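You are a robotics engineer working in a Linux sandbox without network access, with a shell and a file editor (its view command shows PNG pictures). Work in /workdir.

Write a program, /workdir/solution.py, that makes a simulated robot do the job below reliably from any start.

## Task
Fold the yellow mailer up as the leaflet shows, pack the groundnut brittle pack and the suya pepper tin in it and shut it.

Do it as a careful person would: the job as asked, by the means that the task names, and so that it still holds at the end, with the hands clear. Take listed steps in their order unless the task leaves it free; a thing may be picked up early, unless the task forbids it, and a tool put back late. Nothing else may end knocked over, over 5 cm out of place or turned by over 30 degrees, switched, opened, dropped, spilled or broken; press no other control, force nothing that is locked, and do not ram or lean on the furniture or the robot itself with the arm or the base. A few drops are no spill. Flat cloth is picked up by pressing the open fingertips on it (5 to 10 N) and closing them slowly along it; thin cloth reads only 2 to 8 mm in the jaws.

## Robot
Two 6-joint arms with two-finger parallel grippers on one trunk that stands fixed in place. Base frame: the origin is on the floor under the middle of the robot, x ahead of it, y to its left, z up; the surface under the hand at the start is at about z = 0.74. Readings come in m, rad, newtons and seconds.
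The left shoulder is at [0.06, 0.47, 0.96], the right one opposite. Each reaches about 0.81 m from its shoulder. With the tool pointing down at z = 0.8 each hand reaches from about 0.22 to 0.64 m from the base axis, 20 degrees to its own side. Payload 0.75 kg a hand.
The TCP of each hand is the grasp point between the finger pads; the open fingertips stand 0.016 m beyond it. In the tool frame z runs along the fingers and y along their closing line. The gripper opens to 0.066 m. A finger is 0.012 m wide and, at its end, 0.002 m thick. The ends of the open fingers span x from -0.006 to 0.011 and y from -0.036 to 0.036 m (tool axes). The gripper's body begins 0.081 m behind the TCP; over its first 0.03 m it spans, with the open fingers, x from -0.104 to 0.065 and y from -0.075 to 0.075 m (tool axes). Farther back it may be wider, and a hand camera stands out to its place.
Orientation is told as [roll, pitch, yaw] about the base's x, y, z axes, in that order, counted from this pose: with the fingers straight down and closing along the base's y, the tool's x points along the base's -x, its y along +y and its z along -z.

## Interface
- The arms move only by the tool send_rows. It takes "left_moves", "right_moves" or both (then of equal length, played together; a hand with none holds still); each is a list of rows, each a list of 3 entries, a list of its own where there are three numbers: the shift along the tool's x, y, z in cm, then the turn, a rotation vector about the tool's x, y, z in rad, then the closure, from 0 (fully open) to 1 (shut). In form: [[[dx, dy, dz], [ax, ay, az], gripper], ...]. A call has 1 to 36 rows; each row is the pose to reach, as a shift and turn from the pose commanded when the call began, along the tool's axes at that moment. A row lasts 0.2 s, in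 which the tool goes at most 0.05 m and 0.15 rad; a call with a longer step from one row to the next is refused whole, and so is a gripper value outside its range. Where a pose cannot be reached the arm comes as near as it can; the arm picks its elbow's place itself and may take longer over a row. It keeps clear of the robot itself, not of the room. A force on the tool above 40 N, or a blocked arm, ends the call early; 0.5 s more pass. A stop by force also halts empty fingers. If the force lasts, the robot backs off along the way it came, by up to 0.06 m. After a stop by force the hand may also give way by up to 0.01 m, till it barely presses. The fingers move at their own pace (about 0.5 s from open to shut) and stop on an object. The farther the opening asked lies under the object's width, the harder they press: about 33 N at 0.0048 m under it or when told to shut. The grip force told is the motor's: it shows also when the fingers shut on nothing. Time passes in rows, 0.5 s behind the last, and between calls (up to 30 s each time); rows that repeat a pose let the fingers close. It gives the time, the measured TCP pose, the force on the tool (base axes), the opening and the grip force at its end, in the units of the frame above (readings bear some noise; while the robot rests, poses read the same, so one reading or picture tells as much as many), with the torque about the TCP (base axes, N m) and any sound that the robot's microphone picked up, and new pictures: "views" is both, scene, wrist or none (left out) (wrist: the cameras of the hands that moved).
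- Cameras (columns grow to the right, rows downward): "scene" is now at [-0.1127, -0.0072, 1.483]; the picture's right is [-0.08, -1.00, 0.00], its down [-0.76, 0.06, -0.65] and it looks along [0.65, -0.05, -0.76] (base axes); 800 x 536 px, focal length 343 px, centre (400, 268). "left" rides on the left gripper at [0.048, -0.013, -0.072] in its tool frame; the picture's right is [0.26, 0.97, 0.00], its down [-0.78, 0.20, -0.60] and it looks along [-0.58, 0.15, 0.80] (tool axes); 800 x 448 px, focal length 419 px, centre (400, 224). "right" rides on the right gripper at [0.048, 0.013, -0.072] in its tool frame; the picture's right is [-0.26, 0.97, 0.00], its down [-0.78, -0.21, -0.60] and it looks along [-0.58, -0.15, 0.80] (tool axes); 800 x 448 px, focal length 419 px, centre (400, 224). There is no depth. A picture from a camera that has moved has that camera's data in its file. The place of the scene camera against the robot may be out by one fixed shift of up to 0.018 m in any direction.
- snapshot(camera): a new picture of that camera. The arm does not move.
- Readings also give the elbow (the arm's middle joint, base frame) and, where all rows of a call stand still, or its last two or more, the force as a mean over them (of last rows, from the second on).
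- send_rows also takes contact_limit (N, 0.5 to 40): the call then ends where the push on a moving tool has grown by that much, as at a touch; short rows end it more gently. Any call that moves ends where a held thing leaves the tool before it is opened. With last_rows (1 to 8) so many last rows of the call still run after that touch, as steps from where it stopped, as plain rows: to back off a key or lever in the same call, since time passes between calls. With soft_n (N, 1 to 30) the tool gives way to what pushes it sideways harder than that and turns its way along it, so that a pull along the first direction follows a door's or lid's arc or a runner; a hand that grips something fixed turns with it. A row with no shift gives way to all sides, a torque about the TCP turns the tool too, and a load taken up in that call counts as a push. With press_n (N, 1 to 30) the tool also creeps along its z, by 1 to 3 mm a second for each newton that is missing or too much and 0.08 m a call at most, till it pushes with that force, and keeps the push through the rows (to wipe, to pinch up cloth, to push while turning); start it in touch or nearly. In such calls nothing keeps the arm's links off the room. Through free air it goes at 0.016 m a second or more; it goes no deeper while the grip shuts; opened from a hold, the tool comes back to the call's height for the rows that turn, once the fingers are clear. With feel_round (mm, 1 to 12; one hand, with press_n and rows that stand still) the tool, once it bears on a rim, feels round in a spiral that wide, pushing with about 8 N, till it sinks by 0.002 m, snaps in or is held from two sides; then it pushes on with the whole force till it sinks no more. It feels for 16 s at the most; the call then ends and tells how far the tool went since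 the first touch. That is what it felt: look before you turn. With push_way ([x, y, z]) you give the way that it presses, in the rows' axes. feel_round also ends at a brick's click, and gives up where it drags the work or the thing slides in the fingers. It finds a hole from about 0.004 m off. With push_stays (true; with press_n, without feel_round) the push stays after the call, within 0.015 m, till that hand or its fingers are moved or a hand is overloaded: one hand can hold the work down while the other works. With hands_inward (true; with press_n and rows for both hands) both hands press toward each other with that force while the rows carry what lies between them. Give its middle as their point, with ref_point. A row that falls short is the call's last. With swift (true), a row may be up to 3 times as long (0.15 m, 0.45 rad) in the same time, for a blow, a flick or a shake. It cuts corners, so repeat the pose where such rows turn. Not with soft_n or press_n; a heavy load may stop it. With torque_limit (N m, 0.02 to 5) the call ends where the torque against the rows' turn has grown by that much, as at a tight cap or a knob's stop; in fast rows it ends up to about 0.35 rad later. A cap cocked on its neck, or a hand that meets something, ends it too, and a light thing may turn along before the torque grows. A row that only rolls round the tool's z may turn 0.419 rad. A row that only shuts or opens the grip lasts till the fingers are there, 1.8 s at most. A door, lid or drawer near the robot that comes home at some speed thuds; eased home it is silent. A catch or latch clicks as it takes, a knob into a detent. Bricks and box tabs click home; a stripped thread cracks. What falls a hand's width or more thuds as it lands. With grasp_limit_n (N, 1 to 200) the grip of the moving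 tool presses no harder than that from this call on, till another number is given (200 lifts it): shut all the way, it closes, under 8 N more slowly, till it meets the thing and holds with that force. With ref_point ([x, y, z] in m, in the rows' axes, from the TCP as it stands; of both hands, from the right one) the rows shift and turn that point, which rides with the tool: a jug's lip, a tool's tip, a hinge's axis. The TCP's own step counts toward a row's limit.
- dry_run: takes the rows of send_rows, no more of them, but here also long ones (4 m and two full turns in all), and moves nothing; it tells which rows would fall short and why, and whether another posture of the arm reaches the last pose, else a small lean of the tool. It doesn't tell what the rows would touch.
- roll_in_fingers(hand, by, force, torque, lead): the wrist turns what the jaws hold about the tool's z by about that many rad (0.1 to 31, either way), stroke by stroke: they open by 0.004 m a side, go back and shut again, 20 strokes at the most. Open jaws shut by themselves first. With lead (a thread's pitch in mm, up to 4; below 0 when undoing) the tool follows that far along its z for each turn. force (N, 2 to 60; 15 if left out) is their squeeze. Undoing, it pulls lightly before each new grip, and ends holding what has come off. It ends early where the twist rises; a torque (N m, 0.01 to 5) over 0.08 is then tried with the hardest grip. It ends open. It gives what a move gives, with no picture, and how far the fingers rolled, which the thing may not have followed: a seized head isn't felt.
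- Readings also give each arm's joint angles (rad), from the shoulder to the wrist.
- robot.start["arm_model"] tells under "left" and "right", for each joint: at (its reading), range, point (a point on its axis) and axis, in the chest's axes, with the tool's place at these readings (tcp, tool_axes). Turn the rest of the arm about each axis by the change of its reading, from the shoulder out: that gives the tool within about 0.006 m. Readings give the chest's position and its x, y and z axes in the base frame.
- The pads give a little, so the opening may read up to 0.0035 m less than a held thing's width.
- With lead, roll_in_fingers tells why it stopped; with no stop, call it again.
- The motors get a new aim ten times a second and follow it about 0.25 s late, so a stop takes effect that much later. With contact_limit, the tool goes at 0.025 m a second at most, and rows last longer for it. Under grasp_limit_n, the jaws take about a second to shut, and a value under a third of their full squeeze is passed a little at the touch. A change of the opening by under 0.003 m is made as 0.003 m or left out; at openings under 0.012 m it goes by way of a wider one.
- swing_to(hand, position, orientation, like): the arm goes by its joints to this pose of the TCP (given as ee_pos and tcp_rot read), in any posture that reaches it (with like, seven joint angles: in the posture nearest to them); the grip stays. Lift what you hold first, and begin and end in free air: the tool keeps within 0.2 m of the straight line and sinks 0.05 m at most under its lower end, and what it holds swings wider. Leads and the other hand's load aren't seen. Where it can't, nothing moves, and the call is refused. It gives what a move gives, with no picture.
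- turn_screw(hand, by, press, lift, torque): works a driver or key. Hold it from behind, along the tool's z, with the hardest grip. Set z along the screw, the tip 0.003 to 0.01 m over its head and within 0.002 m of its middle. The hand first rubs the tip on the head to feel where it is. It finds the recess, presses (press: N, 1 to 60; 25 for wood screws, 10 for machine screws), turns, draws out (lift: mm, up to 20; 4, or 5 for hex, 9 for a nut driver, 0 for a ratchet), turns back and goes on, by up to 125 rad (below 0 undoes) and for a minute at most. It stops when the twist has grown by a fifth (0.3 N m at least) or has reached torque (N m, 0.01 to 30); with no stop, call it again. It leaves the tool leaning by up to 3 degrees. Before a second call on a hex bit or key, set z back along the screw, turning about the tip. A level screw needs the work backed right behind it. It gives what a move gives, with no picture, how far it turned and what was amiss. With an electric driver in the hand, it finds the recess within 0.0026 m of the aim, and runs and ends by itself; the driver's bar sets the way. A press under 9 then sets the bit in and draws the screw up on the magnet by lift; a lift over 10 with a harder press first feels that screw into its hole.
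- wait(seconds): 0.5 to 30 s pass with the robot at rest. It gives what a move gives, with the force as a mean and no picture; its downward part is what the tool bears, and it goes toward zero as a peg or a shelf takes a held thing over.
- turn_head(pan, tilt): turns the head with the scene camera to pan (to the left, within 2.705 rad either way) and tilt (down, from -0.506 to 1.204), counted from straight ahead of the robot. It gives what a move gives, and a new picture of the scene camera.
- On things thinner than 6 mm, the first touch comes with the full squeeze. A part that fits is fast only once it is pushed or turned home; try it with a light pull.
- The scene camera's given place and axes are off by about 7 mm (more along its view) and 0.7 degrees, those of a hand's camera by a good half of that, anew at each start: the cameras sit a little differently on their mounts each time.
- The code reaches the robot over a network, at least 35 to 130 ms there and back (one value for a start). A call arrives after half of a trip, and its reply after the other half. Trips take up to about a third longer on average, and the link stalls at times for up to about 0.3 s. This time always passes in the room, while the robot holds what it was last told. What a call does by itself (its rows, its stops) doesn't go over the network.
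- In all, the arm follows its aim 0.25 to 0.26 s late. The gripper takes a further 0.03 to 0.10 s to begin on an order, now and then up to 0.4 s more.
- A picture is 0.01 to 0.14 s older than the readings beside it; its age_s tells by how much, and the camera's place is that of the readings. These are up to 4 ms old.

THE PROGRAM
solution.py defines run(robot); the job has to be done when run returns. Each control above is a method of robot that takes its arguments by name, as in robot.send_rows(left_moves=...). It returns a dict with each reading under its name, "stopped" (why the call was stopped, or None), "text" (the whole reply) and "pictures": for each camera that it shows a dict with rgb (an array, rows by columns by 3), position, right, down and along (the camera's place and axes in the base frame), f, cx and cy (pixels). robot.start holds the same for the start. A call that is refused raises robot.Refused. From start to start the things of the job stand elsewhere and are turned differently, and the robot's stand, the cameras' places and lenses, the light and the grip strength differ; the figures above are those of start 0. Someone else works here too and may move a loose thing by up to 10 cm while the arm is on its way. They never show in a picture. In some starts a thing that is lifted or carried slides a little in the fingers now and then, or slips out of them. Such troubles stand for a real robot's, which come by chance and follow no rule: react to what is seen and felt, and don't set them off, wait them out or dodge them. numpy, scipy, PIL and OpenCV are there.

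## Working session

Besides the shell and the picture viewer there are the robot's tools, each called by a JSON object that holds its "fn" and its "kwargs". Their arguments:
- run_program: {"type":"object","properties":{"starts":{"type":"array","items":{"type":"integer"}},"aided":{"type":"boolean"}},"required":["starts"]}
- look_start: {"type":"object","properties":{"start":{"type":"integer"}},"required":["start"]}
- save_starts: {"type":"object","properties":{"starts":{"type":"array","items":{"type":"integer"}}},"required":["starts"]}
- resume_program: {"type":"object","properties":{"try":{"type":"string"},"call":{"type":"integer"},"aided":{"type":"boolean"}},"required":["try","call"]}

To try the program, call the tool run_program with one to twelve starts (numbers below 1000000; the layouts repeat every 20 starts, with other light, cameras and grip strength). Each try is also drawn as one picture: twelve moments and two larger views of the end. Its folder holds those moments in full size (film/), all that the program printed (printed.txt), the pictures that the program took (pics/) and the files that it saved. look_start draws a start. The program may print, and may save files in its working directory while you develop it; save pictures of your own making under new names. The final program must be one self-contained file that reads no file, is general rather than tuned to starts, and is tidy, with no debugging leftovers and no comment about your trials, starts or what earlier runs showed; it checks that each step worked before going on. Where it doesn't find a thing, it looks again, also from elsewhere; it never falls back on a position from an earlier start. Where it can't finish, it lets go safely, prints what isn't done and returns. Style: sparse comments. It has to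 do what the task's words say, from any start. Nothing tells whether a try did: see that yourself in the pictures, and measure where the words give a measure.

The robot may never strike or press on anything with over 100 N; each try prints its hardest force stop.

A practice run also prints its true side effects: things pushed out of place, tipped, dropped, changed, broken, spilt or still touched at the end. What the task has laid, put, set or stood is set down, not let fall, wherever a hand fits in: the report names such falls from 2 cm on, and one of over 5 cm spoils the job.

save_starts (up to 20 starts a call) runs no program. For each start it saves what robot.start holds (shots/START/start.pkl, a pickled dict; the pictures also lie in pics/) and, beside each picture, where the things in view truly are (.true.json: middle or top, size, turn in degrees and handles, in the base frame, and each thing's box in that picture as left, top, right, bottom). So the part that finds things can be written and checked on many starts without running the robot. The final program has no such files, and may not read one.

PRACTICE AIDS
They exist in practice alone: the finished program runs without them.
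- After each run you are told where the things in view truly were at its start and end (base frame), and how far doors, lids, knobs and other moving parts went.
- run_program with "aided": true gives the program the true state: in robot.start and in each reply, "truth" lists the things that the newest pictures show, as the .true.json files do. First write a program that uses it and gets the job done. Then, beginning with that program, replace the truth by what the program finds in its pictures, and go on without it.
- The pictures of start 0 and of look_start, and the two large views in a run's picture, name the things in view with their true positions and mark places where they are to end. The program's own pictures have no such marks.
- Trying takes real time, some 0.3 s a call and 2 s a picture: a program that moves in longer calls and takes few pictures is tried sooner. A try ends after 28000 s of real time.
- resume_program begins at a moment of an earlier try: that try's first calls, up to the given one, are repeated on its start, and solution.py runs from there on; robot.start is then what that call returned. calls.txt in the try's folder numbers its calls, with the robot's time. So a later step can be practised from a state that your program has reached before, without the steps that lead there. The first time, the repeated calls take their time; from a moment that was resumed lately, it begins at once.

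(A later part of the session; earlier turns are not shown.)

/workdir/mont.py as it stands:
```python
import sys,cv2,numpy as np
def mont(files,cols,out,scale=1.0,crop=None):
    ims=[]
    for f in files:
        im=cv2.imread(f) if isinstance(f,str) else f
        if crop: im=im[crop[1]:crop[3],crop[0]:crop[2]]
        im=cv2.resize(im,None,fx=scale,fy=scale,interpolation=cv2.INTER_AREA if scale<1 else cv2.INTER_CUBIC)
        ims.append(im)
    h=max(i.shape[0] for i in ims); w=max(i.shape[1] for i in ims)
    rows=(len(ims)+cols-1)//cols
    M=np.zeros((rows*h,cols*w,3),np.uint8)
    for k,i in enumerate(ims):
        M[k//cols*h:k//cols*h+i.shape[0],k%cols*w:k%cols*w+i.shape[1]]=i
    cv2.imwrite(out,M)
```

```bash
cd /workdir; cat p1.py; cat lib.py; cat src/d_fold.py; cat build.py
```

```text
class Hinge:
    def __init__(s,box,at,out): s.box,s.p,s.out=box,vec(*at,1.5),vec(*out,0)
    def radial(s,a): return s.out*cos(a)+Z*sin(a)
    def at(s,a,r,off=1.5,along=0*Z): return s.box.at(*(s.p+r*s.radial(a)+off*s.radial(a-90)+along))
def G(j,tag,arm,*w,**k):
    T(tag)
    if not j.go(arm,*w,**k): j.scene(); raise Failed(tag)
def pry(j,arm,at,out,length,closing,top=40,lean=10,force=6,n=2):
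    h=Hinge(j.box,at,out); o=j.way(*h.out)
    R=j.tool(h.out*sin(lean)+Z*cos(lean),(*closing,0)); arm.finger=np.sign(o@R[:,1])
    e=lambda a:h.at(a,length)
    G(j,'pre',arm,To(e(0)+7*o+100*Z,R,0.,0*Z),To(e(0)+7*o+8*Z),step=35)
    G(j,'in',arm,To(e(0)+7*o),To(load=-3*Z),To(e(0)),To(load=-force*o-3*Z),step=4,rest=1)
    G(j,'lift',arm,*[To(e(a),load=-force*j.way(*h.radial(a))) for a in np.linspace(0,top,n+1)[1:]],step=48)
    G(j,'ease',arm,To(load=0*Z),To(h.at(top,length+10)),To(e(0)+10*o+35*Z),step=15,views='wrist')

def hand(j,arm,out,aft,psi):
    t=lambda a:np.tan(np.radians(a)); s=-arm.side; z=-vec(s*t(out),t(aft),1)
    return j.box.R@axes(z,np.cross(z,vec(s*cos(psi),sin(psi),0)))
def pin(j,arm,x,y,force,R,via=None):
    arm.finger=0; p=j.box.at(x,y,12)
    G(j,'over',arm,To(p+(125*Z+j.way(-arm.side*30,0,0) if via is None else j.way(*via)),R,1.),To(p),step=35)
    G(j,'pin',arm,To(j.box.at(x,y,4.5)),To(load=-force*Z),step=5)
def name(s,w): return ('right' if s>0 else 'left')+(' back' if w>0 else ' front')+' ear'
def spatula(j,arm,other,w,top,hold=0):
    s=-arm.side
    for i in range(3):
        pry(j,arm,(95*s,86*w),(s,0),53.8,(-1,0))
        if now(name(s,w))>8: break
    h=Hinge(j.box,(0,59*w),(0,w)); az=16*(w<0); back=vec(s*sin(58)*cos(az),sin(58)*sin(az),cos(58))
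    B=lambda a:back if w<0 else turn(X,0.6*a+12)@back
    Q=lambda a:j.tool(B(a),s*h.radial(a+90))
    P=lambda x,y,z:j.box.at(x*s,y*w,z)
    at=lambda a,x,r=48.5-1.5*w:h.at(a,r,1.5,x*s*X)
    n=lambda a:j.way(*h.radial(a+90)); inw=j.way(-s,0,0)
    G(j,'tilt',arm,To(P(162,90,35),Q(0)),To(P(160,90,6)),step=25)
    G(j,'under',arm,To(P(140,97,5)),To(P(104,106.5-1.5*w,5)),step=10,views='both')
    G(j,'wedge',arm,To(P(96,107.5-1.5*w,4.5),load=4*Z+5*inw),To(P(88,107.5-1.5*w,7),load=7*Z+8*inw),To(at(15,84),Q(15),load=7*n(15)+4*inw),step=5,rest=1,views='both')
    aa=np.linspace(15,top,5)[1:]; pl=other.load.copy()
    T('up')
    if not j.move({arm:[To(at(a,82),Q(a),load=4*n(a)+2*inw) for a in aa],other:[To(load=pl+j.way(0,3*w*sin(a),0)) for a in aa]},step=8,rest=1+hold,views='both'): raise Failed('up')
    e=0.5*top-16
    T('out'); j.move({arm:[To(at(top-20,82),Q(top-20),load=0*Z),To(at(e+5,86),Q(e+12)),To(at(e,100)+j.way(*B(e+12))*30),To(at(e,175)+10*Z),To(at(e,175)+60*Z)],other:[To(load=pl)]},step=15,views='both')

def ear(j,arm,w,top=135):
    s=-arm.side; a=now('back wall' if w>0 else 'front wall'); h=Hinge(j.box,(0,59*w),(0,w)); arm.finger=0
    at=lambda f,rho=40,d=6,r=22:h.at(a,r,d*cos(f)-rho*sin(f),s*X*(95+rho*cos(f)+d*sin(f)))
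    R0,Rm,R1=[hand(j,arm,*e) for e in (EB if w>0 else EF)]
    bl=lambda f:blend(R0,Rm,f/80) if f<=80 else blend(Rm,R1,(f-80)/50)
    key=('r' if s>0 else 'l')+('b' if w>0 else 'f')+'e'
    G(j,'e0',arm,To(at(0,42,22,28)-R0[:,2]*70+20*Z,R0,1.),step=35)
    G(j,'e1',arm,To(at(0,42,22,28)),step=25)
    for ff in ((30,60),(90,110,top)):
        assume(**{key:ff[-1]})
        G(j,'e%d'%ff[-1],arm,*[To(at(f),bl(f),load=1.5*unit(at(f+1)-at(f))) for f in ff],step=15,rest=1,views='scene')
    G(j,'eb',arm,*[To(at(f),bl(f),load=0*Z) for f in (120,90,60)],To(at(45,55)-R0[:,2]*30),To(at(45,55)-R0[:,2]*80+20*Z),step=20,views='scene')
EB=((48,-2,-70),(50,-15,-30),(52,-29,-30)); EF=((10,-6,90),(20,2,75),(30,10,60))
def blend(A,B,f): return rotm(rotv(B@A.T)*np.clip(f,0,1))@A
def fork_pin(j,arm,x,force=14,lean=20):
    arm.finger=0; R=hand(j,arm,lean,-2,180); a=now('front wall'); top=j.box.at(x,-59-45*cos(a),45); up=-R[:,2]
    G(j,'over',arm,To(top+up*70+20*Z,R,0.45),To(top+up*15),step=35)
    G(j,'fork',arm,To(j.box.at(x,-60,25)+j.way(*(j.box.R.T@up*[1,0,0]))*20),To(j.box.at(x,-59.5,10),grip=0.86),step=12,rest=2)
    G(j,'pin',arm,To(j.box.at(x,-59.5,4.5)),To(load=-force*Z),To(grip=1.),step=5,rest=2)
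def unfork(j,arm):
    p,R=arm.aim
    G(j,'unfork',arm,To(grip=0.6),step=8,rest=2); G(j,'off',arm,To(load=0*Z),To(p+6*Z),To(p-R[:,2]*130),step=20)
def lever(j,arm,other,top=146,hold=20):
    s=-arm.side; h=Hinge(j.box,(0,59),(0,1)); a0=now('back wall'); arm.finger=0
    Q=hand(j,arm,62,-8,0)
    at=lambda a,x=66,off=10:h.at(a,200,off,x*s*X)
    G(j,'pre',arm,To(at(a0,150,30)+40*Z,Q,1.),To(at(a0,120,30)),To(at(a0,66,30)),step=30)
    assume(B=135)
    G(j,'lever',arm,*[To(at(a)) for a in (a0+10,60,75,90,105,120,130,138,top)],step=20,rest=1,views='scene')
    j.take(j.robot.wait(seconds=hold)); j.scene(); assume(B=78)
    G(j,'back',arm,*[To(at(a)) for a in (130,110,90,70,58)],To(at(58,170)),step=25,views='scene')
def side(s): return 'right' if s>0 else 'left'
def edge_z(s):
    R,t=fold(LOG.angles())[side(s)+' inner wall']; return (R@vec(232*s,0,0)+t)[2]
def raise_flap(j,arm,y=0):
    s=-arm.side; k=side(s)[0]; P=lambda x,z:j.box.at(x*s,y,z); H=lambda o,a=0:hand(j,arm,o,a,-90); F=lambda x,z:j.way(x*s,0,z)
    R=H(10); arm.finger=np.sign(F(1,0)@R[:,1])
    for i in range(3):
        G(j,'pre',arm,To(P(240,130),R,0.,0*Z),To(P(240,8)),step=35)
        G(j,'in',arm,To(P(239.5,0)),To(load=F(0,-3)),To(P(232.5,0)),To(load=F(-6,-3)),step=4,rest=1)
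        G(j,'curl',arm,To(P(230.7,23),load=F(-6,-1)),To(P(225,46),load=F(-5.6,-2)),To(P(203,56),H(17),load=F(-4,-1)),To(P(180,72),H(28),load=F(-2,0)),step=48,swivel=8.5,views='both')
        if MOCK or now(side(s)+' outer wall')>10: break
    assume(**{k+'o':88})
    G(j,'s1',arm,To(P(148,100),H(45)),To(P(108,112)),To(P(85,113),load=F(-3,0)),step=15,rest=1,views='scene')
    assume(**{k+'o':45})
    G(j,'s2',arm,To(P(108,112),load=0*Z),To(P(148,100)),To(P(185,85)),To(P(250,80)),step=25,views='scene')
def front_ear(j,arm):
    s=-arm.side; k=side(s)[0]+'fe'; R=hand(j,arm,20,0,180); P=lambda x,y,z=25:j.box.at(x*s,y,z); arm.finger=np.sign(j.way(0,1,0)@R[:,1])
    G(j,'f0',arm,To(P(160,-88,110),R,0.21,0*Z),To(P(132,-88)),step=30)
    assume(**{k:90})
    G(j,'f1',arm,To(P(130,-62)),To(P(120,-35)),To(P(98,-18),load=j.way(-s,0,0)),step=12,rest=1,views='both')
    assume(**{k:150})
    G(j,'f2',arm,To(P(72,-24)),To(P(62,-36),load=j.way(0,-1.5,0)),step=12,rest=1,views='both')
    G(j,'f3',arm,To(P(62,-53),grip=0.85,load=0*Z),step=12,rest=4,views='both')
    assume(**{k:90})
    G(j,'f4',arm,To(P(62,-36),grip=0.21),To(P(75,-22)),To(P(100,-18)),To(P(118,-22)),To(P(150,-22,110)),step=15,views='both')
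def back_ear(j,arm,top=168):
    s=-arm.side; k=side(s)[0]+'be'; h=Hinge(j.box,(95*s,86),(s,0)); o=j.way(s,0,0); H=lambda o:hand(j,arm,o,0,-90); R=H(10); arm.finger=np.sign(o@R[:,1])
    e=lambda a:h.at(a,53.8); n=lambda a:j.way(*h.radial(a+90))
    for i in range(3):
        G(j,'pre',arm,To(e(0)+7*o+120*Z,R,0.,0*Z),To(e(0)+7*o+8*Z),step=35)
        G(j,'in',arm,To(e(0)+7*o),To(load=-3*Z),To(e(0)),To(load=-6*o-3*Z),step=4,rest=1)
        G(j,'lift',arm,*[To(e(a),load=-6*j.way(*h.radial(a))) for a in (20,40)],To(h.at(58,45),H(16),load=-3*o),To(h.at(80,39),H(22),load=1.5*n(80)),step=48,swivel=8.5,views='both')
        if MOCK or now(name(s,1))>20: break
    assume(**{k:top})
    G(j,'over',arm,*[To(h.at(a,36),load=2*n(a)) for a in (105,130,150,top)],step=12,rest=3,views='both')
    assume(**{k:90})
    G(j,'back',arm,*[To(h.at(a,37),load=0*Z) for a in (150,125,100,75)],To(h.at(72,40)+100*Z+20*o),step=15,views='both')
def roll(j,arm,y=-5):
    s=-arm.side; k=side(s)[0]; P=lambda x,z:j.box.at(x*s,y,z); H=lambda o,a=0:hand(j,arm,o,a,-90); F=lambda x,z:j.way(x*s,0,z)
    arm.finger=-np.sign(F(1,0)@arm.aim[1][:,1])
    G(j,'r0',arm,To(P(250,110),H(45),0.09),To(P(228,70)),step=25)
    assume(**{k+'o':92})
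    G(j,'r1',arm,To(P(188,66)),To(P(160,92)),To(P(130,108)),To(P(98,115),load=F(-2,0)),step=15,rest=1,views='scene')
    assume(**{k+'t':22,k+'i':18})
    G(j,'r2',arm,To(P(68,110),H(40,-8),load=F(-3,-2)),step=10,rest=1,views='both')
    assume(**{k+'t':38,k+'i':34})
    G(j,'r3',arm,To(P(50,88),H(23,-21),load=F(-1,-3)),step=10,rest=1,views='both')
    assume(**{k+'t':52,k+'i':48})
    G(j,'r4',arm,To(P(45,65),H(10,-27),load=F(0,-3)),step=10,rest=1,views='both')
    assume(**{k+'t':65,k+'i':60})
    G(j,'r5',arm,To(P(52,44),H(3,-28),0.25,F(0,-2)),step=10,rest=1,views='both')
    assume(**{k+'t':78,k+'i':72})
    G(j,'r6',arm,To(P(68,28),H(0,-28),0.51,F(0,-1)),step=10,rest=1,views='both')
    assume(**{k+'t':88,k+'i':84})
    G(j,'r7',arm,To(P(85,22),grip=0.77,load=0*Z),step=10,rest=2,views='both')
    G(j,'r8',arm,To(P(95,22),grip=1.),step=10,rest=5,views='both')
    G(j,'r9',arm,To(P(94,18),load=F(0,-10)),step=6,rest=2,views='both')
    G(j,'r10',arm,To(P(94,14),load=F(0,-16)),step=6,rest=2,views='both')
    G(j,'open',arm,To(P(94,20),load=0*Z),To(P(75,22),grip=0.4),step=12,rest=2,views='both')
    G(j,'up',arm,To(P(75,100)+j.way(0,-25,0)),step=25,views='both')
def hold_ear(j,arm,press=18,r=33,rho=36):
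    s=-arm.side; h=Hinge(j.box,(95*s,59),(0,1)); arm.finger=0; a0=0 if MOCK else now('back wall')
    at=lambda a:h.at(a,r,-rho); tang=lambda a:unit(at(a+1)-at(a))
    for i in range(5):
        f0=8 if a0<20 else 14; a1=a0+f0+42; last=a0>=42
        if last: a1=94; f0=a1-a0-33
        H=lambda a:hand(j,arm,0,f0-(a-a0),90)
        assume(B=a0)
        G(j,'h0',arm,To(at(a0)+60*Z,H(a0),0.6,0*Z),To(at(a0)),step=25,swivel=8)
        G(j,'h1',arm,To(grip=1.),rest=3,views='both')
        a1=min(a1,94); aa=np.linspace(a0,a1,5)[1:]
        for a in aa if MOCK else ():
            assume(B=a); G(j,'h2',arm,To(at(a),H(a)))
        G(j,'h2',arm,*[To(at(a),H(a),load=3*tang(a)-3*Z) for a in aa if not MOCK or a==a1],step=8,swivel=4,rest=1,views='both')
        if last: break
        a2=0.53*a1; assume(B=a2)
        G(j,'h3',arm,*[To(at(a),H(a),load=0*Z) for a in np.linspace(a1,a2+3,3)[1:]],step=12)
        G(j,'h4',arm,To(grip=0.6),rest=2,views='both')
        G(j,'h5',arm,To(at(a2)+60*Z),step=25)
        a0=a2 if MOCK else now('back wall')
    G(j,'h6',arm,To(load=-press*Z),step=8,rest=1,views='both')
def unpin(j,arm):
    p,R=arm.aim; G(j,'unpin',arm,To(load=0*Z),To(p+15*Z),To(p-R[:,2]*130),step=30)
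def start(robot):
    if BLOB: return restore(Job,robot,BLOB)
    j=Job(Counted(robot)); LOG.truth(robot.start)
    j.survey(); LOG.place=j.box; LOG('true',LOG.true_place().values)
    j.move({a:[To(*j.rest_pose(a))] for a in j.arms})
    j.err=j.box.values-LOG.true_place().values
    checkpoint(j,'cal'); return j
def resync(j):
    j.scene(); j.box=Place(*(LOG.true_place().values+j.__dict__.get('err',vec(1,2.9,0)))); LOG.place=j.box
def O(j,z,y): return j.box.R@axes(vec(*z),vec(*y))
def T(s): LOG.tag=s
def hold(j,a,x,y,R,f=6):
    a.finger=0
    T('over'); j.go(a,To(j.box.at(x,y,90),R,1.),To(j.box.at(x,y,12)))
    T('hold'); j.go(a,To(j.box.at(x,y,4.5)),To(load=-f*Z),step=4,rest=1)
def now(n): return LOG.T['yellow mailer '+n]['now']
def rest(j,*arms): j.move({a:[To(*j.rest_pose(a),0.,0*Z)] for a in arms or j.arms},step=40)
MOCK=False
def assume(**k):
    if MOCK:
        inv={v:n for n,v in SHORT.items()}
        if LOG.A is None: LOG.A=LOG.angles()
        LOG.A.update({inv[a]:b for a,b in k.items()})
def now(n): return LOG.angles()[n]
    # ------------------------------------------------------------ helpers in the mailer's frame

    def tool(self, back, closing):
        """Orientation with the hand standing toward `back` from its fingertips, both given in the mailer's axes."""
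        return self.box.R @ axes(-vec(*back), vec(*closing))

    def way(self, *v):
        return self.box.R @ vec(*v)

    def hold_base(self, arm, x, y, force=6.0, lean=(25, 0)):
        """Pins the base to the table with the shut fingertips."""
        arm.finger = 0
        R = self.tool((-arm.side * sin(lean[0]), sin(lean[1]), cos(lean[0])), (0, -arm.side, 0))
        LOG.tag = "over"  #DBG
        self.go(arm, To(self.box.at(x - arm.side * 30, y, 130), R, 1.0), To(self.box.at(x, y, 12)), step=35)
        LOG.tag = "hold"  #DBG
        self.go(arm, To(self.box.at(x, y, 4.5)), To(load=-force * Z), step=5)

    def lift_off(self, arm, height=130):
        LOG.tag = "off"  #DBG
        p, R = arm.aim
        self.go(arm, To(load=0 * Z), To(p + 15 * Z), To(p - R[:, 2] * (height - (p[2] - TABLE)) / -R[2, 2]), step=30)

    def drag(self, goal):
        """One stroke: both hands press on the flat blank and slide it toward the goal."""
        start = self.box
        change = goal.values - start.values
        change /= max(1, abs(change[2]) / 35, np.linalg.norm(change[:2]) / 170)
        places = [Place(*(start.values + f * change)) for f in np.linspace(0, 1, 7)]
        spots = {}
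        for arm in self.arms:
            def cost(spot):
                track = np.array([place.at(*spot) for place in places])
                reach = np.linalg.norm((track - arm.points[0])[:, :2], axis=1).max()
                return max(reach, 480) + 4 * max(0, 275 - track[:, 0].min())
            spots[arm] = min((vec(-arm.side * x, y, 4.5) for x, y in ((131, 0), (122, 90), (122, -90), (112, 185))), key=cost)
            arm.finger = 0
        over = lambda arm, place: (place.at(*spots[arm]), self.slanted(arm, place.at(*spots[arm])))
        first = {arm: over(arm, start) for arm in self.arms}
        self.move({arm: [To(p + 80 * Z, R, 1.0), To(p + 8 * Z)] for arm, (p, R) in first.items()}, step=35)
        self.move({arm: [To(p), To(load=-5 * Z)] for arm, (p, R) in first.items()}, step=5)
        paths = {}
        for arm in self.arms:
            pull = 2.5 * unit(places[-1].at(*spots[arm]) - first[arm][0] + 1e-3) + self.way(-arm.side, 0, 0)
            paths[arm] = [To(load=pull - 5 * Z)] + [To(*over(arm, place)) for place in places[1:]]
        self.move(paths, step=8, rest=2)
        self.move({arm: [To(load=0 * Z), To(arm.aim[0] + 25 * Z), To(*self.rest_pose(arm), 0.0)] for arm in self.arms}, step=30)

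    def slanted(self, arm, p):
        """Fingers down, leaning toward the arm's own side as far as the reach asks for."""
        out = (p - arm.points[0]) * [1, 1, 0]
        lean = np.clip((np.linalg.norm(out) - 490) / 4, 20, 42)
        back = unit(unit(-out) + Y * arm.side)
        return axes(-back * sin(lean) - Z * cos(lean), Y)

    def pry(self, arm, hinge, out, length, closing, top=48, lean=10):
        """Presses one open finger against a flat panel's edge and takes it up by friction."""
        hinge, out = vec(*hinge, 1.5), vec(*out, 0)
        R = self.tool(out * sin(lean) + Z * cos(lean), (*closing, 0))
        arm.finger = np.sign(self.box.R @ out @ R[:, 1])
        radial = lambda angle: out * cos(angle) + Z * sin(angle)
        edge = lambda angle: self.box.at(*(hinge + length * radial(angle) + 1.5 * radial(angle - 90)))
        clear = self.way(*out) * 7
        LOG.tag = "pre"  #DBG
        self.go(arm, To(edge(0) + clear + 100 * Z, R, 0.0, 0 * Z), To(edge(0) + clear + 8 * Z), step=35)
        LOG.tag = "in"  #DBG
        self.go(arm, To(edge(0) + clear), To(load=-3 * Z), To(edge(0)), To(load=-8 * self.way(*out) - 2.5 * Z), step=4, rest=1)
        LOG.tag = "lift"  #DBG
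        self.go(arm, *[To(edge(a), load=-8 * self.way(*radial(a))) for a in np.arange(8, top + 1, 8)], step=12, views="wrist")
        LOG.tag = "ease"  #DBG
        self.go(arm, To(load=0 * Z), To(edge(top) + 10 * self.way(*radial(top))), To(edge(0) + clear + 35 * Z),
                To(edge(0) + clear + 4 * Z), step=15, views="wrist")

    def fold_flat(self, arm, hinge, out, length, radius, force, end_tool):
        """Goes under a panel that stands a little open, folds it right over and presses the crease."""
        hinge, out = vec(*hinge, 1.5), vec(*out, 0)
        radial = lambda angle: out * cos(angle) + Z * sin(angle)
        at = lambda angle, r, off=1.5: self.box.at(*(hinge + r * radial(angle) + off * radial(angle - 90)))
        start_tool = arm.aim[1]
        blend = lambda f: rotm(rotv(end_tool @ start_tool.T) * f) @ start_tool
        LOG.tag = "over"  #DBG
        self.go(arm, To(at(0, length - 10, -2)), To(at(25, radius)), *[To(at(a, radius)) for a in (45, 65, 85)],
                *[To(at(a, radius, 2), blend(min(1, (a - 85) / 60)), min(1, (a - 85) / 60)) for a in (105, 125, 145, 160, 172)],
                To(load=-force * Z), step=12, rest=2, views="wrist")
        LOG.tag = "release"  #DBG
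        self.go(arm, To(load=0 * Z), *[To(at(a, radius, 2)) for a in (160, 140, 120, 100, 80)], To(at(75, length + 40)), step=15)

    def crease_back_ear(self, arm):
        s = -arm.side
        self.pry(arm, (95 * s, 86), (s, 0), 53.8, (-1, 0))
        self.fold_flat(arm, (95 * s, 86), (s, 0), 53.8, 36, 6, self.tool((s * sin(22), 0, cos(22)), (-1, 0, 0)))

    def crease_front_wall(self, arm):
        s = -arm.side
        self.pry(arm, (40 * s, -59), (0, -1), 64.5, (0, s), lean=6)
        self.fold_flat(arm, (40 * s, -59), (0, -1), 64.5, 48, 12, self.tool((s * sin(15), -sin(10), 1), (0, s, 0)))

    def crease_front_ear(self, arm):
        s = -arm.side
        R = self.tool((s * sin(10), 0, cos(10)), (0, s, 0))
        arm.finger = s
        at = lambda x, y, z=42: self.box.at(s * x, y, z)
        LOG.tag = "pre"  #DBG
        self.go(arm, To(at(128, -85, 120), R, 0.0), To(at(128, -82)), step=30)
        LOG.tag = "round"  #DBG
        self.go(arm, *[To(at(*p)) for p in ((128, -58), (122, -40), (105, -28), (85, -27), (68, -33), (62, -42, 38))], step=10, views="wrist")
        arm.finger = 0
        LOG.tag = "pinch"  #DBG
        self.go(arm, To(at(62, -58, 35), grip=1.0), step=10, rest=4, views="wrist")
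        LOG.tag = "open"  #DBG
        self.go(arm, To(grip=0.6), To(at(62, -58, 90)), step=10, views="wrist")

    def raise_side(self, arm):
        s = -arm.side
        self.pry(arm, (167 * s, -5), (s, 0), 65.5, (-1, 0))
        at = lambda x, z: self.box.at(s * x, -5, z)
        R = self.tool((s * sin(35), 0, cos(35)), (-1, 0, 0))
        LOG.tag = "sweep"  #DBG
        self.go(arm, To(at(222, 6)), To(at(205, 25), R), To(at(180, 42)), To(at(150, 48)), To(at(120, 50)), To(at(102, 52)), step=12, views="wrist")
        LOG.tag = "top"  #DBG
        self.go(arm, To(at(100, 75)), To(at(90, 92)), To(at(70, 92)), To(at(55, 78)), step=12, views="wrist")
        LOG.tag = "back"  #DBG
        self.go(arm, To(at(75, 100)), To(at(120, 105)), To(at(180, 95)), To(at(230, 90)), step=15, views="wrist")
import sys,glob,base64
# build.py expfile [run_prefix checkpoint]
src=''.join(open('src/'+f).read() for f in ('a_core.py','dbg.py','b_vision.py','c_task.py','d_fold.py'))
e=open('lib.py').read()+open(sys.argv[1]).read(); blob=''
if len(sys.argv)>2:
    R=sorted(glob.glob('runs/'+sys.argv[2]+'*'))[-1]; b=open(f'{R}/state_{sys.argv[3]}.pkl','rb').read(); blob=base64.b64encode(b).decode()
    print(R,[l for l in open(R+'/log.txt') if l.startswith('== checkpoint '+sys.argv[3]+' ')])
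open('solution.py','w').write(src+'_reg()\nBLOB=%r\n'%blob+e+'''
_run=run
def run(robot):
    try: _run(robot)
    except Failed as e: LOG('FAILED',e)
''')
compile(open('solution.py').read(),'s','exec')
```

```bash
cd /workdir; cat src/b_vision.py; cat src/c_task.py; cat mock.py; cat sh.py; cat lg
```

```text
# ---------------------------------------------------------------- pictures

class View:
    """A picture and the pose of its camera: R turns base axes into camera axes, t is its place."""

    def __init__(self, picture, pose=None):
        self.rgb = picture["rgb"]
        self.f = picture["f"]
        self.centre = vec(picture["cx"], picture["cy"]) - 0.5
        self.R, self.t = pose or (nearest_rotation([picture["right"], picture["down"], picture["along"]]),
                                  vec(*picture["position"]) * 1000)
        self.soft = cv2.GaussianBlur(self.rgb.astype(np.float32), (0, 0), 0.7)
        self.yellow = self.soft[..., 1] - self.soft[..., 2]

    def project(self, points, pose=None):
        R, t = pose or (self.R, self.t)
        c = (points - t) @ R.T
        return c[..., :2] / np.maximum(c[..., 2:], 1) * self.f + self.centre

    def depth(self, points):
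        return (points - self.t) @ self.R[2]

    def inside(self, pixels, margin=4):
        high, wide = self.yellow.shape
        return (pixels.min(-1) > margin) & (pixels[..., 0] < wide - 1 - margin) & (pixels[..., 1] < high - 1 - margin)

    def on_plane(self, pixels, z):
        rays = np.c_[(np.atleast_2d(pixels) - self.centre) / self.f, np.ones(len(np.atleast_2d(pixels)))] @ self.R
        return self.t + rays * ((z - self.t[2]) / rays[:, 2:])

    def across(self, points, along, outward):
        """Pixels of edge points, and the unit directions that cross the edges outward there."""
        pixels = self.project(points)
        tangent = self.project(points + along) - pixels
        normal = tangent[:, ::-1] * [1, -1] / (np.linalg.norm(tangent, axis=1, keepdims=True) + 1e-9)
        return pixels, normal * np.sign(((self.project(points + outward) - pixels) * normal).sum(1, keepdims=True))


def find_drops(image, pixels, normals, reach, cap=np.inf, blind=None):
    """Along each normal, the offset in pixels and the height of the best drop in the image."""
    s = np.arange(-reach - 1, reach + 1.1, 0.5)
    where = (pixels[:, None] + normals[:, None] * s[:, None])[..., ::-1].transpose(2, 0, 1)
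    profile = map_coordinates(image, where, order=1, mode="nearest")
    drop, s = profile[:, :-4] - profile[:, 4:], s[2:-2]
    if blind is not None:
        drop *= 1 - map_coordinates(blind, where, order=0, mode="nearest")[:, 2:-2]
    k = np.clip(np.argmax(np.minimum(drop, cap) * (1 - 0.3 * np.abs(s) / reach), 1), 1, len(s) - 2)
    a, b, c = (drop[np.arange(len(k)), k + i] for i in (-1, 0, 1))
    return s[k] + 0.5 * np.clip(0.5 * (a - c) / np.minimum(a - 2 * b + c, -1e-6), -1, 1), b


def shifted(pose, d):
    return pose[0] @ rotm(-d[3:]), pose[1] + d[:3]


def difference(pose, origin):
    return np.r_[pose[1] - origin[1], rotv(pose[0].T @ origin[0])]


def pull_camera(view, points, targets, normals, usable, scale, origin, stiffness):
    """Moves the camera so that the points fall on their target edges. Gives the misses and the information matrix."""
    steps = np.diag([.01] * 3 + [1e-5] * 3)
    for _ in range(3):
        pixels = view.project(points)
        miss = ((targets - pixels) * normals).sum(1)
        J = np.array([((view.project(points, shifted((view.R, view.t), d)) - pixels) * normals).sum(1) / d.sum()
                      for d in steps]).T
        weight = usable / (1 + (miss / scale) ** 2) ** 2
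        info = J.T @ (J * weight[:, None])
        d = np.linalg.solve(info + np.diag(stiffness),
                            J.T @ (weight * miss) - stiffness * difference((view.R, view.t), origin))
        view.R, view.t = shifted((view.R, view.t), d)
    return ((targets - view.project(points)) * normals).sum(1), info


FINGER_EDGES = np.array([[[-1.56, 0.03, 16], [-18.98, 4.73, -34]],
                         [[-2.1, 0.01, 16], [6.5, 0.08, 16]],
                         [[8.24, 2.25, 16], [16.56, 18.94, -24]]])


def find_mount(pictures, mount, width):
    """The hand camera's pose on its gripper, from the outline of the open fingers."""
    view = View(dict(pictures[0], rgb=np.max([p["rgb"] for p in pictures], 0)), mount)
    red = view.soft[..., 0]
    points, along, outward = [], [], []
    for side in (1, -1):
        for a, b in (FINGER_EDGES + [0, width / 2, 0]) * [1, side, 1]:
            for f in np.linspace(.08, .9, 12):
                points.append(a + f * (b - a))
                along.append(unit(b - a))
                outward.append(unit(points[-1] - [2, side * (width / 2 + 2), -5]))
    points, along, outward = np.array(points), np.array(along), np.array(outward)
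    for reach in (45, 30, 20, 12, 8, 5, 4, 4):
        pixels, normals = view.across(points, along, outward)
        offset, drop = find_drops(-np.log(red + 25) if reach > 4 else -red / 60, pixels, normals, reach)
        usable = (drop > 0.2) & view.inside(pixels, 6)
        miss, _ = pull_camera(view, points, pixels + normals * offset[:, None], normals, usable, max(1, reach / 3), mount,
                              max(reach ** 2 / 8, 1) / vec(4, 4, 4, .007, .007, .007) ** 2)
    return (view.R, view.t), (usable & (np.abs(miss) < 2)).mean()


# ---------------------------------------------------------------- the flat blank

# The right half, seen from above: x to the right from the middle of the base, y toward the lid.
OUTLINE = np.array([
    (0, -112.5), (8.1, -114.8), (10.5, -123.4), (95, -123.6), (95, -121.6), (123.5, -119.8), (148.8, -106), (149, -65.8),
    (144.2, -61.8), (144, -60.4), (163.3, -60.5), (163.2, -56.5), (232.5, -53.5), (232.7, -41), (235.8, -39), (235.8, -22),
    (232.5, -20), (232.5, 20), (235.8, 22), (235.8, 39), (232.5, 41), (232.4, 53.6), (163.3, 56.8), (163.3, 60.8),
    (144, 60.8), (143.9, 62.1), (148.7, 66.1), (148.8, 106.2), (123.8, 120.1), (94.9, 122), (92.7, 127.3), (98.5, 128.9),
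    (110.8, 135.8), (122.8, 147.4), (133.4, 161.1), (142, 175), (142.1, 212.1), (87.3, 231.5), (87.1, 238.4), (82, 238.4),
    (81.9, 280), (77.5, 287.7), (72.5, 293.2), (62.8, 296.8), (0, 296.8)])
BLANK = np.r_[OUTLINE, OUTLINE[-2:0:-1] * [-1, 1]]
SLOT = np.array([(88.6, 18.8), (88.6, 43.4), (93, 43.4), (93, 18.8)])
SLOTS = [(SLOT * [sx, sy])[::sx * sy] for sx in (1, -1) for sy in (1, -1)]


# Each panel: its parent, a point of its crease, the way it lies from there when flat, and its corners.
PANELS = {
    "base": (None, (0, 0), (0, 0), [(-98.2, -59), (98.2, -59), (98.2, 59), (-98.2, 59)]),
    "front wall": ("base", (0, -59), (0, -1), [(95, -59), (-95, -59), *BLANK[-3:], *OUTLINE[:4]]),
    "back wall": ("base", (0, 59), (0, 1), [(-95, 59), (95, 59), (95, 123.9), (-95, 123.9)]),
    "lid": ("back wall", (0, 123.9), (0, 1), [(-86.9, 123.9), (86.9, 123.9), (86.9, 238.4), (-86.9, 238.4)]),
    "tuck flap": ("lid", (0, 238.4), (0, 1), BLANK[39:50])}
for _side, _s in (("right", 1), ("left", -1)):
    for _name, _parent, _x, _corners in (
            ("front ear", "front wall", 95, [(95, -62), *OUTLINE[4:9]]),
            ("back ear", "back wall", 95, [(95, 62), *OUTLINE[25:30]]),
            ("lid wing", "lid", 86.9, [(86.9, 126.6), *OUTLINE[30:38]]),
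            ("outer wall", "base", 98.2, [(98.2, 60.6), (98.2, -60.6), (163.3, -60.6), (163.3, 60.6)]),
            ("wall top", _side + " outer wall", 163.3, [(163.3, 56.7), (163.3, -56.7), (170.1, -56.4), (170.1, 56.4)]),
            ("inner wall", _side + " wall top", 170.1, [(170.1, 56.4), (170.1, -56.4), *OUTLINE[12:22]])):
        PANELS[f"{_side} {_name}"] = _parent, (_s * _x, 0), (_s, 0), (np.array(_corners) * [_s, 1])[::_s]


def fold(angles):
    """For each panel, the rotation and the shift that take it from the flat blank to where these angles put it."""
    frames = {"base": (np.eye(3), np.zeros(3))}
    for name, (parent, point, out, _) in PANELS.items():
        if parent:
            R, t = frames[parent]
            Q, point = turn(np.cross(vec(*out, 0), Z), angles.get(name, 0)), vec(*point, CARD / 2)
            frames[name] = R @ Q, t + R @ (point - Q @ point)
    return frames


def edge_samples(polygon, spacing=3.0):
    points, along = [], []
    for a, b in zip(polygon, np.roll(polygon, -1, 0)):
        length = np.linalg.norm(b - a)
        count = int((length - 3) / spacing)
        for f in (np.arange(count) + 0.5) / max(count, 1):
            points.append(a + unit(b - a) * (1.5 + f * (length - 3)))
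            along.append(unit(b - a))
    return np.array(points).reshape(-1, 2), np.array(along).reshape(-1, 2)


class Place:
    """Where the mailer's base lies on the table."""

    def __init__(self, x, y, yaw):
        self.values = vec(x, y, yaw)
        self.origin, self.R = vec(x, y, TABLE), turn(Z, yaw)

    def at(self, *p):
        return self.origin + self.R @ vec(*p)

    def points(self, local):
        return self.origin + np.asarray(local, float) @ self.R.T

    def local(self, p):
        return (p - self.origin) @ self.R


def search_blank(view):
    """The rough place of the flat blank, by sliding its outline over the picture as seen from above."""
    cell = 4.0
    xs, ys = np.arange(-100, 1000, cell), np.arange(-640, 640, cell)
    grid = np.stack([*np.meshgrid(xs, ys), np.full((len(ys), len(xs)), TABLE + CARD)], -1)
    pixels = view.project(grid).astype(np.float32)
    soft = cv2.remap(view.soft, pixels[..., 0], pixels[..., 1], cv2.INTER_LINEAR)
    yellow = soft[..., 1] - soft[..., 2]
    middle = (np.abs(grid[..., 0] - 400) < 250) & (np.abs(grid[..., 1]) < 300)
    level = np.percentile(yellow[middle], 92)
    colourless = soft.max(2) - soft.min(2) < 0.2 * level
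    evidence = np.where(yellow > 0.6 * level, 1, np.where(colourless, 0, -1)).astype(np.float32)
    best = (0, None)
    for yaw in range(-180, 180, 3):
        shape = np.zeros((171, 171), np.float32)
        cv2.fillPoly(shape, [np.int32(BLANK @ turn(Z, yaw)[:2, :2].T / cell * 16 + 85 * 16)], 1, shift=4)
        _, score, _, (i, j) = cv2.minMaxLoc(cv2.filter2D(evidence, -1, shape, borderType=cv2.BORDER_CONSTANT))
        if score / shape.sum() > best[0]:
            best = score / shape.sum(), Place(xs[i], ys[j], yaw)
    return best


def fit_blank(view, place, reaches):
    """Corrects the view's camera pose by the blank's edges. Gives the information matrix, and how many edge points fit."""
    samples = [edge_samples(polygon) for polygon in [BLANK] + SLOTS]
    flat, along = (np.vstack([s[k] for s in samples]) for k in (0, 1))
    outer = np.arange(len(flat)) < len(samples[0][0])
    points = place.points(np.c_[flat, np.full(len(flat), CARD)])
    along = np.c_[along, np.zeros(len(flat))] @ place.R.T
    level = np.percentile(view.yellow, 98)
    dark = (view.soft.max(2) < 0.42 * level + 10).astype(np.uint8)
    dark = cv2.dilate(cv2.morphologyEx(dark, cv2.MORPH_OPEN, np.ones((9, 9))), np.ones((9, 9)))
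    origin = view.R, view.t
    for reach in reaches:
        coarse = reach > 8
        pixels, normals = view.across(points, along, np.cross(along, Z))
        offset, drop = find_drops(view.yellow, pixels, normals, reach, 0.3 * level if coarse else np.inf, dark)
        usable = (view.depth(points) > 30) & view.inside(pixels) & (drop > 0.15 * level) & (outer | (not coarse))
        miss, info = pull_camera(view, points, pixels + normals * offset[:, None], normals, usable, max(0.6, reach / 4),
                                 origin, (reach ** 2 / 4 if coarse else 0.1) / vec(10, 10, 10, .05, .05, .05) ** 2)
    return info, (usable & (np.abs(miss) < 1)).sum()


def whitener(info, floor):
    return np.linalg.cholesky(np.linalg.inv(np.linalg.inv(info / 2 + 1e-6 * np.eye(6)) + np.diag(floor ** 2))).T


def calibrate(shots, mounts, place):
    """Finds joint offsets, camera mounts and the blank's place from hand pictures (arm, joints, view, place, info)."""
    arms = list(mounts)
    floor = vec(1, 1, 1, .0025, .0025, .0025)
    weights = [whitener(shot[4], floor) for shot in shots]
    spread = np.tile(np.r_[.008, .008, .012, .03, .03, .04, .7, .7, .7, .006, .006, .006], len(arms))

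    def apply(x):
        for arm, part in zip(arms, (x[3:] * spread).reshape(-1, 12)):
            arm.offset, arm.mount = part[:6], shifted(mounts[arm], part[6:])
        return Place(*(place.values + x[:3]))

    def misses(x):
        now = apply(x)
        out = []
        for (arm, joints, view, then, _), weight in zip(shots, weights):
            R, t = arm.camera(joints)
            back = then.R @ now.R.T
            out.append(weight @ difference((R @ back.T, then.origin + back @ (t - now.origin)), (view.R, view.t)))
        return np.array(out)

    x, trust = np.zeros(3 + len(spread)), np.ones(len(shots))
    for _ in range(3):
        x = least_squares(lambda v: np.r_[(misses(v) * trust[:, None]).ravel(), v[:3] / [12, 12, 2], v[3:]], x,
                          max_nfev=5).x
        size = np.linalg.norm(misses(x), axis=1)
        trust = 1 / (1 + (size / 6) ** 2)
    return apply(x), size


# ---------------------------------------------------------------- the job

class Job(Rig):

    def rest_pose(self, arm):
        return vec(330, 330 * arm.side, 930), turn(Z, -45 * arm.side) @ DOWN

    def scene(self):
        reply = self.robot.snapshot(camera="scene")
        LOG(self.robot.n, "snap", LOG.truth(reply))  #DBG
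        return View(reply["pictures"]["scene"], self.head)

    def survey(self):
        """Finds the blank, and by it how the arms and the cameras truly stand."""
        for arm in self.arms:
            self.swing(arm, *self.rest_pose(arm))
        overview = View(self.take(self.robot.turn_head(pan=0.0, tilt=0.95))["pictures"]["scene"])
        score, place = search_blank(overview)
        LOG("blank", score, place.values)  #DBG
        taken = {arm: [] for arm in self.arms}
        middle = place.at(0, 40, 0)
        for x, y, z, yaw, inward, forward in ((-20, 200, 860, -60, 0, 0), (60, 170, 840, -110, 20, 10), (-30, 150, 830, -20, 20, -10),
                                              (110, 150, 850, -150, 15, 15), (0, 130, 820, -80, 40, 0), (-50, 140, 850, 15, 5, 0),
                                              (20, 120, 810, -125, 30, -10)):
            paths = {}
            for arm in self.arms:
                s = arm.side
                p = vec(0.5 * (middle[0] + 350) + x, 0.5 * middle[1] + s * y, z)
                paths[arm] = [To(p, turn(X, -s * inward) @ turn(Y, -forward) @ turn(Z, s * yaw) @ DOWN)]
            self.move(paths, rest=1, views="wrist")
            for arm in self.arms:
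                taken[arm].append((arm.joints, self.reply["pictures"][arm.name]))
        mounts = {}
        for arm in self.arms:
            arm.mount, quality = find_mount([picture for _, picture in taken[arm]], arm.mount, arm.width)
            mounts[arm] = arm.mount
            LOG("mount", quality, arm.mount[1])  #DBG
        guess = place
        for reaches in ((60, 45, 35, 25, 18, 12, 8, 5, 4, 3), (18, 12, 8, 5, 4, 3)):
            shots = []
            for arm in self.arms:
                for joints, picture in taken[arm]:
                    view = View(picture, arm.camera(joints))
                    info, count = fit_blank(view, place, reaches)
                    LOG(arm.name, count)  #DBG
                    if count > 60:
                        shots.append((arm, joints, view, place, info))
            place, sizes = calibrate(shots, mounts, guess)
            LOG("cal", place.values, sizes, [np.degrees(a.offset) for a in self.arms])  #DBG
        for arm in self.arms:
            arm.q = arm.q + arm.offset
        fit_blank(overview, place, (16, 12, 8, 5, 3, 2))
        self.head = overview.R, overview.t
        self.box = place


# mock.py : runs solution.py's run() against a perfect robot (angles from LOG.A if the experiment sets it)
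import sys,os,numpy as np
src=open('solution.py').read(); g={'__name__':'sol0'}; exec(compile(src,'solution.py','exec'),g)
LOG=g['LOG']; Rig=g['Rig']; Job=g['Job']
class Bot:
    start={}; Refused=Exception
    def __getattr__(s,k):
        def f(**kw):
            r={'stopped':None,'text':'','clock':0,'left_wrist_force':[0,0,0],'right_wrist_force':[0,0,0]}
            return r
        return f
def take(self,reply):
    self.reply=reply
    for a in self.arms: a.joints=a.q-a.offset; a.width=66*(1-a.grip)
    return reply
Rig.take=take; Job.scene=lambda s:None
LOG.f=sys.stdout; g['MOCK']=True; g['checkpoint']=lambda *a:None
_n=LOG.note
def note(rig,tag,arms):
    LOG.n+=1; t='%s '%(LOG.tag or tag); LOG.tag=''
    t+=' '.join('%s=%.0f'%(k,v) for k,v in LOG.gap.items() if v<(2 if 'fing' in k else 12)); LOG.gap={}
    print(t,*{w[:4]:w for w in sorted(LOG.warn,reverse=True)}.values(),*[a.name[0]+str(np.round(a.q,1)) for a in arms]); LOG.warn=set()
LOG.note=note
g['run'](Bot())
import sys,glob,os
from mont import *
# sh.py run|last cols scale kind[:i,j,k | :a-b]   (indices into the list of that kind's pictures)
R=sys.argv[1]
R=sorted(glob.glob('runs/*'))[-1] if R=='last' else sorted(glob.glob('runs/'+R+'*'))[-1]
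cols=int(sys.argv[2]); sc=float(sys.argv[3])
if os.path.exists('m1.png'): os.remove('m1.png')
N={'r':'right','l':'left','s':'scene','a':'*'}; fs=[]
for i in sys.argv[4:]:
    al=[f for f in sorted(glob.glob(f'{R}/pics/*_{N[i[0]]}.png')) if '/000_' not in f]
    fs+=al if len(i)==1 else sum([eval('al[%s]'%k) if ':' in k else [al[int(k)]] for k in i[1:].split(',')],[])
ims=[]
for f in fs:
    im=cv2.imread(f)
    if 'scene' in f: im=cv2.resize(im[150:374,200:600],None,fx=2,fy=2,interpolation=cv2.INTER_CUBIC)
    cv2.putText(im,os.path.basename(f)[:5],(5,30),0,1,(255,255,255),2); ims.append(im)
mont(ims,cols,'m1.png',sc)
#!/bin/bash
R=$(ls -d /workdir/runs/* | tail -1); [ -n "$1" ] && R=$(ls -d /workdir/runs/$1* | tail -1)
grep -v '^left [0-9]\|^right [0-9]' $R/log.txt | cut -c1-${2:-230}; grep -i -A12 traceback $R/printed.txt
```

```bash
cd /workdir; ./lg 038 260; tail -20 e4.py; ls runs | tail -8
```

```text
85 h0 |L p(-95 92 38) e(-0 -0 0) F(2 3 3) w26   # M(363 -7 741)y-93 t0 F=84 lfe=92 rfe=92 lbe=90 rbe=91 
86 h1 |L p(-94 93 38) e(1 1 0) F(3 4 6) w2   # M(363 -7 741)y-93 t0 F=84 lfe=92 rfe=92 lbe=88 rbe=91 
87 h2 |L p(-95 51 48) e(-0 -2 -2) F(1 4 -0) w2   # M(362 -7 741)y-92 t0 F=84 B=49 lfe=92 rfe=92 lbe=89 rbe=91 
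88 h3 |L p(-95 69 48) e(0 -1 -1) F(-8 -7 1) w2   # M(362 -7 741)y-92 t0 F=84 B=28 lfe=92 rfe=92 lbe=90 rbe=91 
89 h4 |L p(-95 69 47) e(0 -1 -2) F(2 1 -0) w27   # M(362 -7 741)y-92 t0 F=84 B=16 lfe=92 rfe=92 lbe=90 rbe=91 
90 h5 |L p(-94 71 111) e(1 -1 2) F(-0 1 -4) w27   
Traceback (most recent call last):
  File "solution.py", line 954, in run
    try: _run(robot)
         ~~~~^^^^^^^
  File "solution.py", line 948, in run
    hold_ear(j,L); unpin(j,R); rest(j,R); resync(j); checkpoint(j,'held')
    ~~~~~~~~^^^^^
  File "solution.py", line 931, in hold_ear
    G(j,'h0',arm,To(at(a0)+60*Z,H(a0),0.6,0*Z),To(at(a0)),step=25,swivel=8)
def unpin(j,arm):
    p,R=arm.aim; G(j,'unpin',arm,To(load=0*Z),To(p+15*Z),To(p-R[:,2]*130),step=30)
def run(robot):
    j=start(robot); L,R=j.arms
    hold_ear(j,L); unpin(j,R); rest(j,R); resync(j); checkpoint(j,'held')
    raise_flap(j,R); checkpoint(j,'flap')
    roll(j,R); checkpoint(j,'roll')
031_start12
032_start12
033_start12
034_start12
035_start12
036_start12
037_start12
038_start12
```

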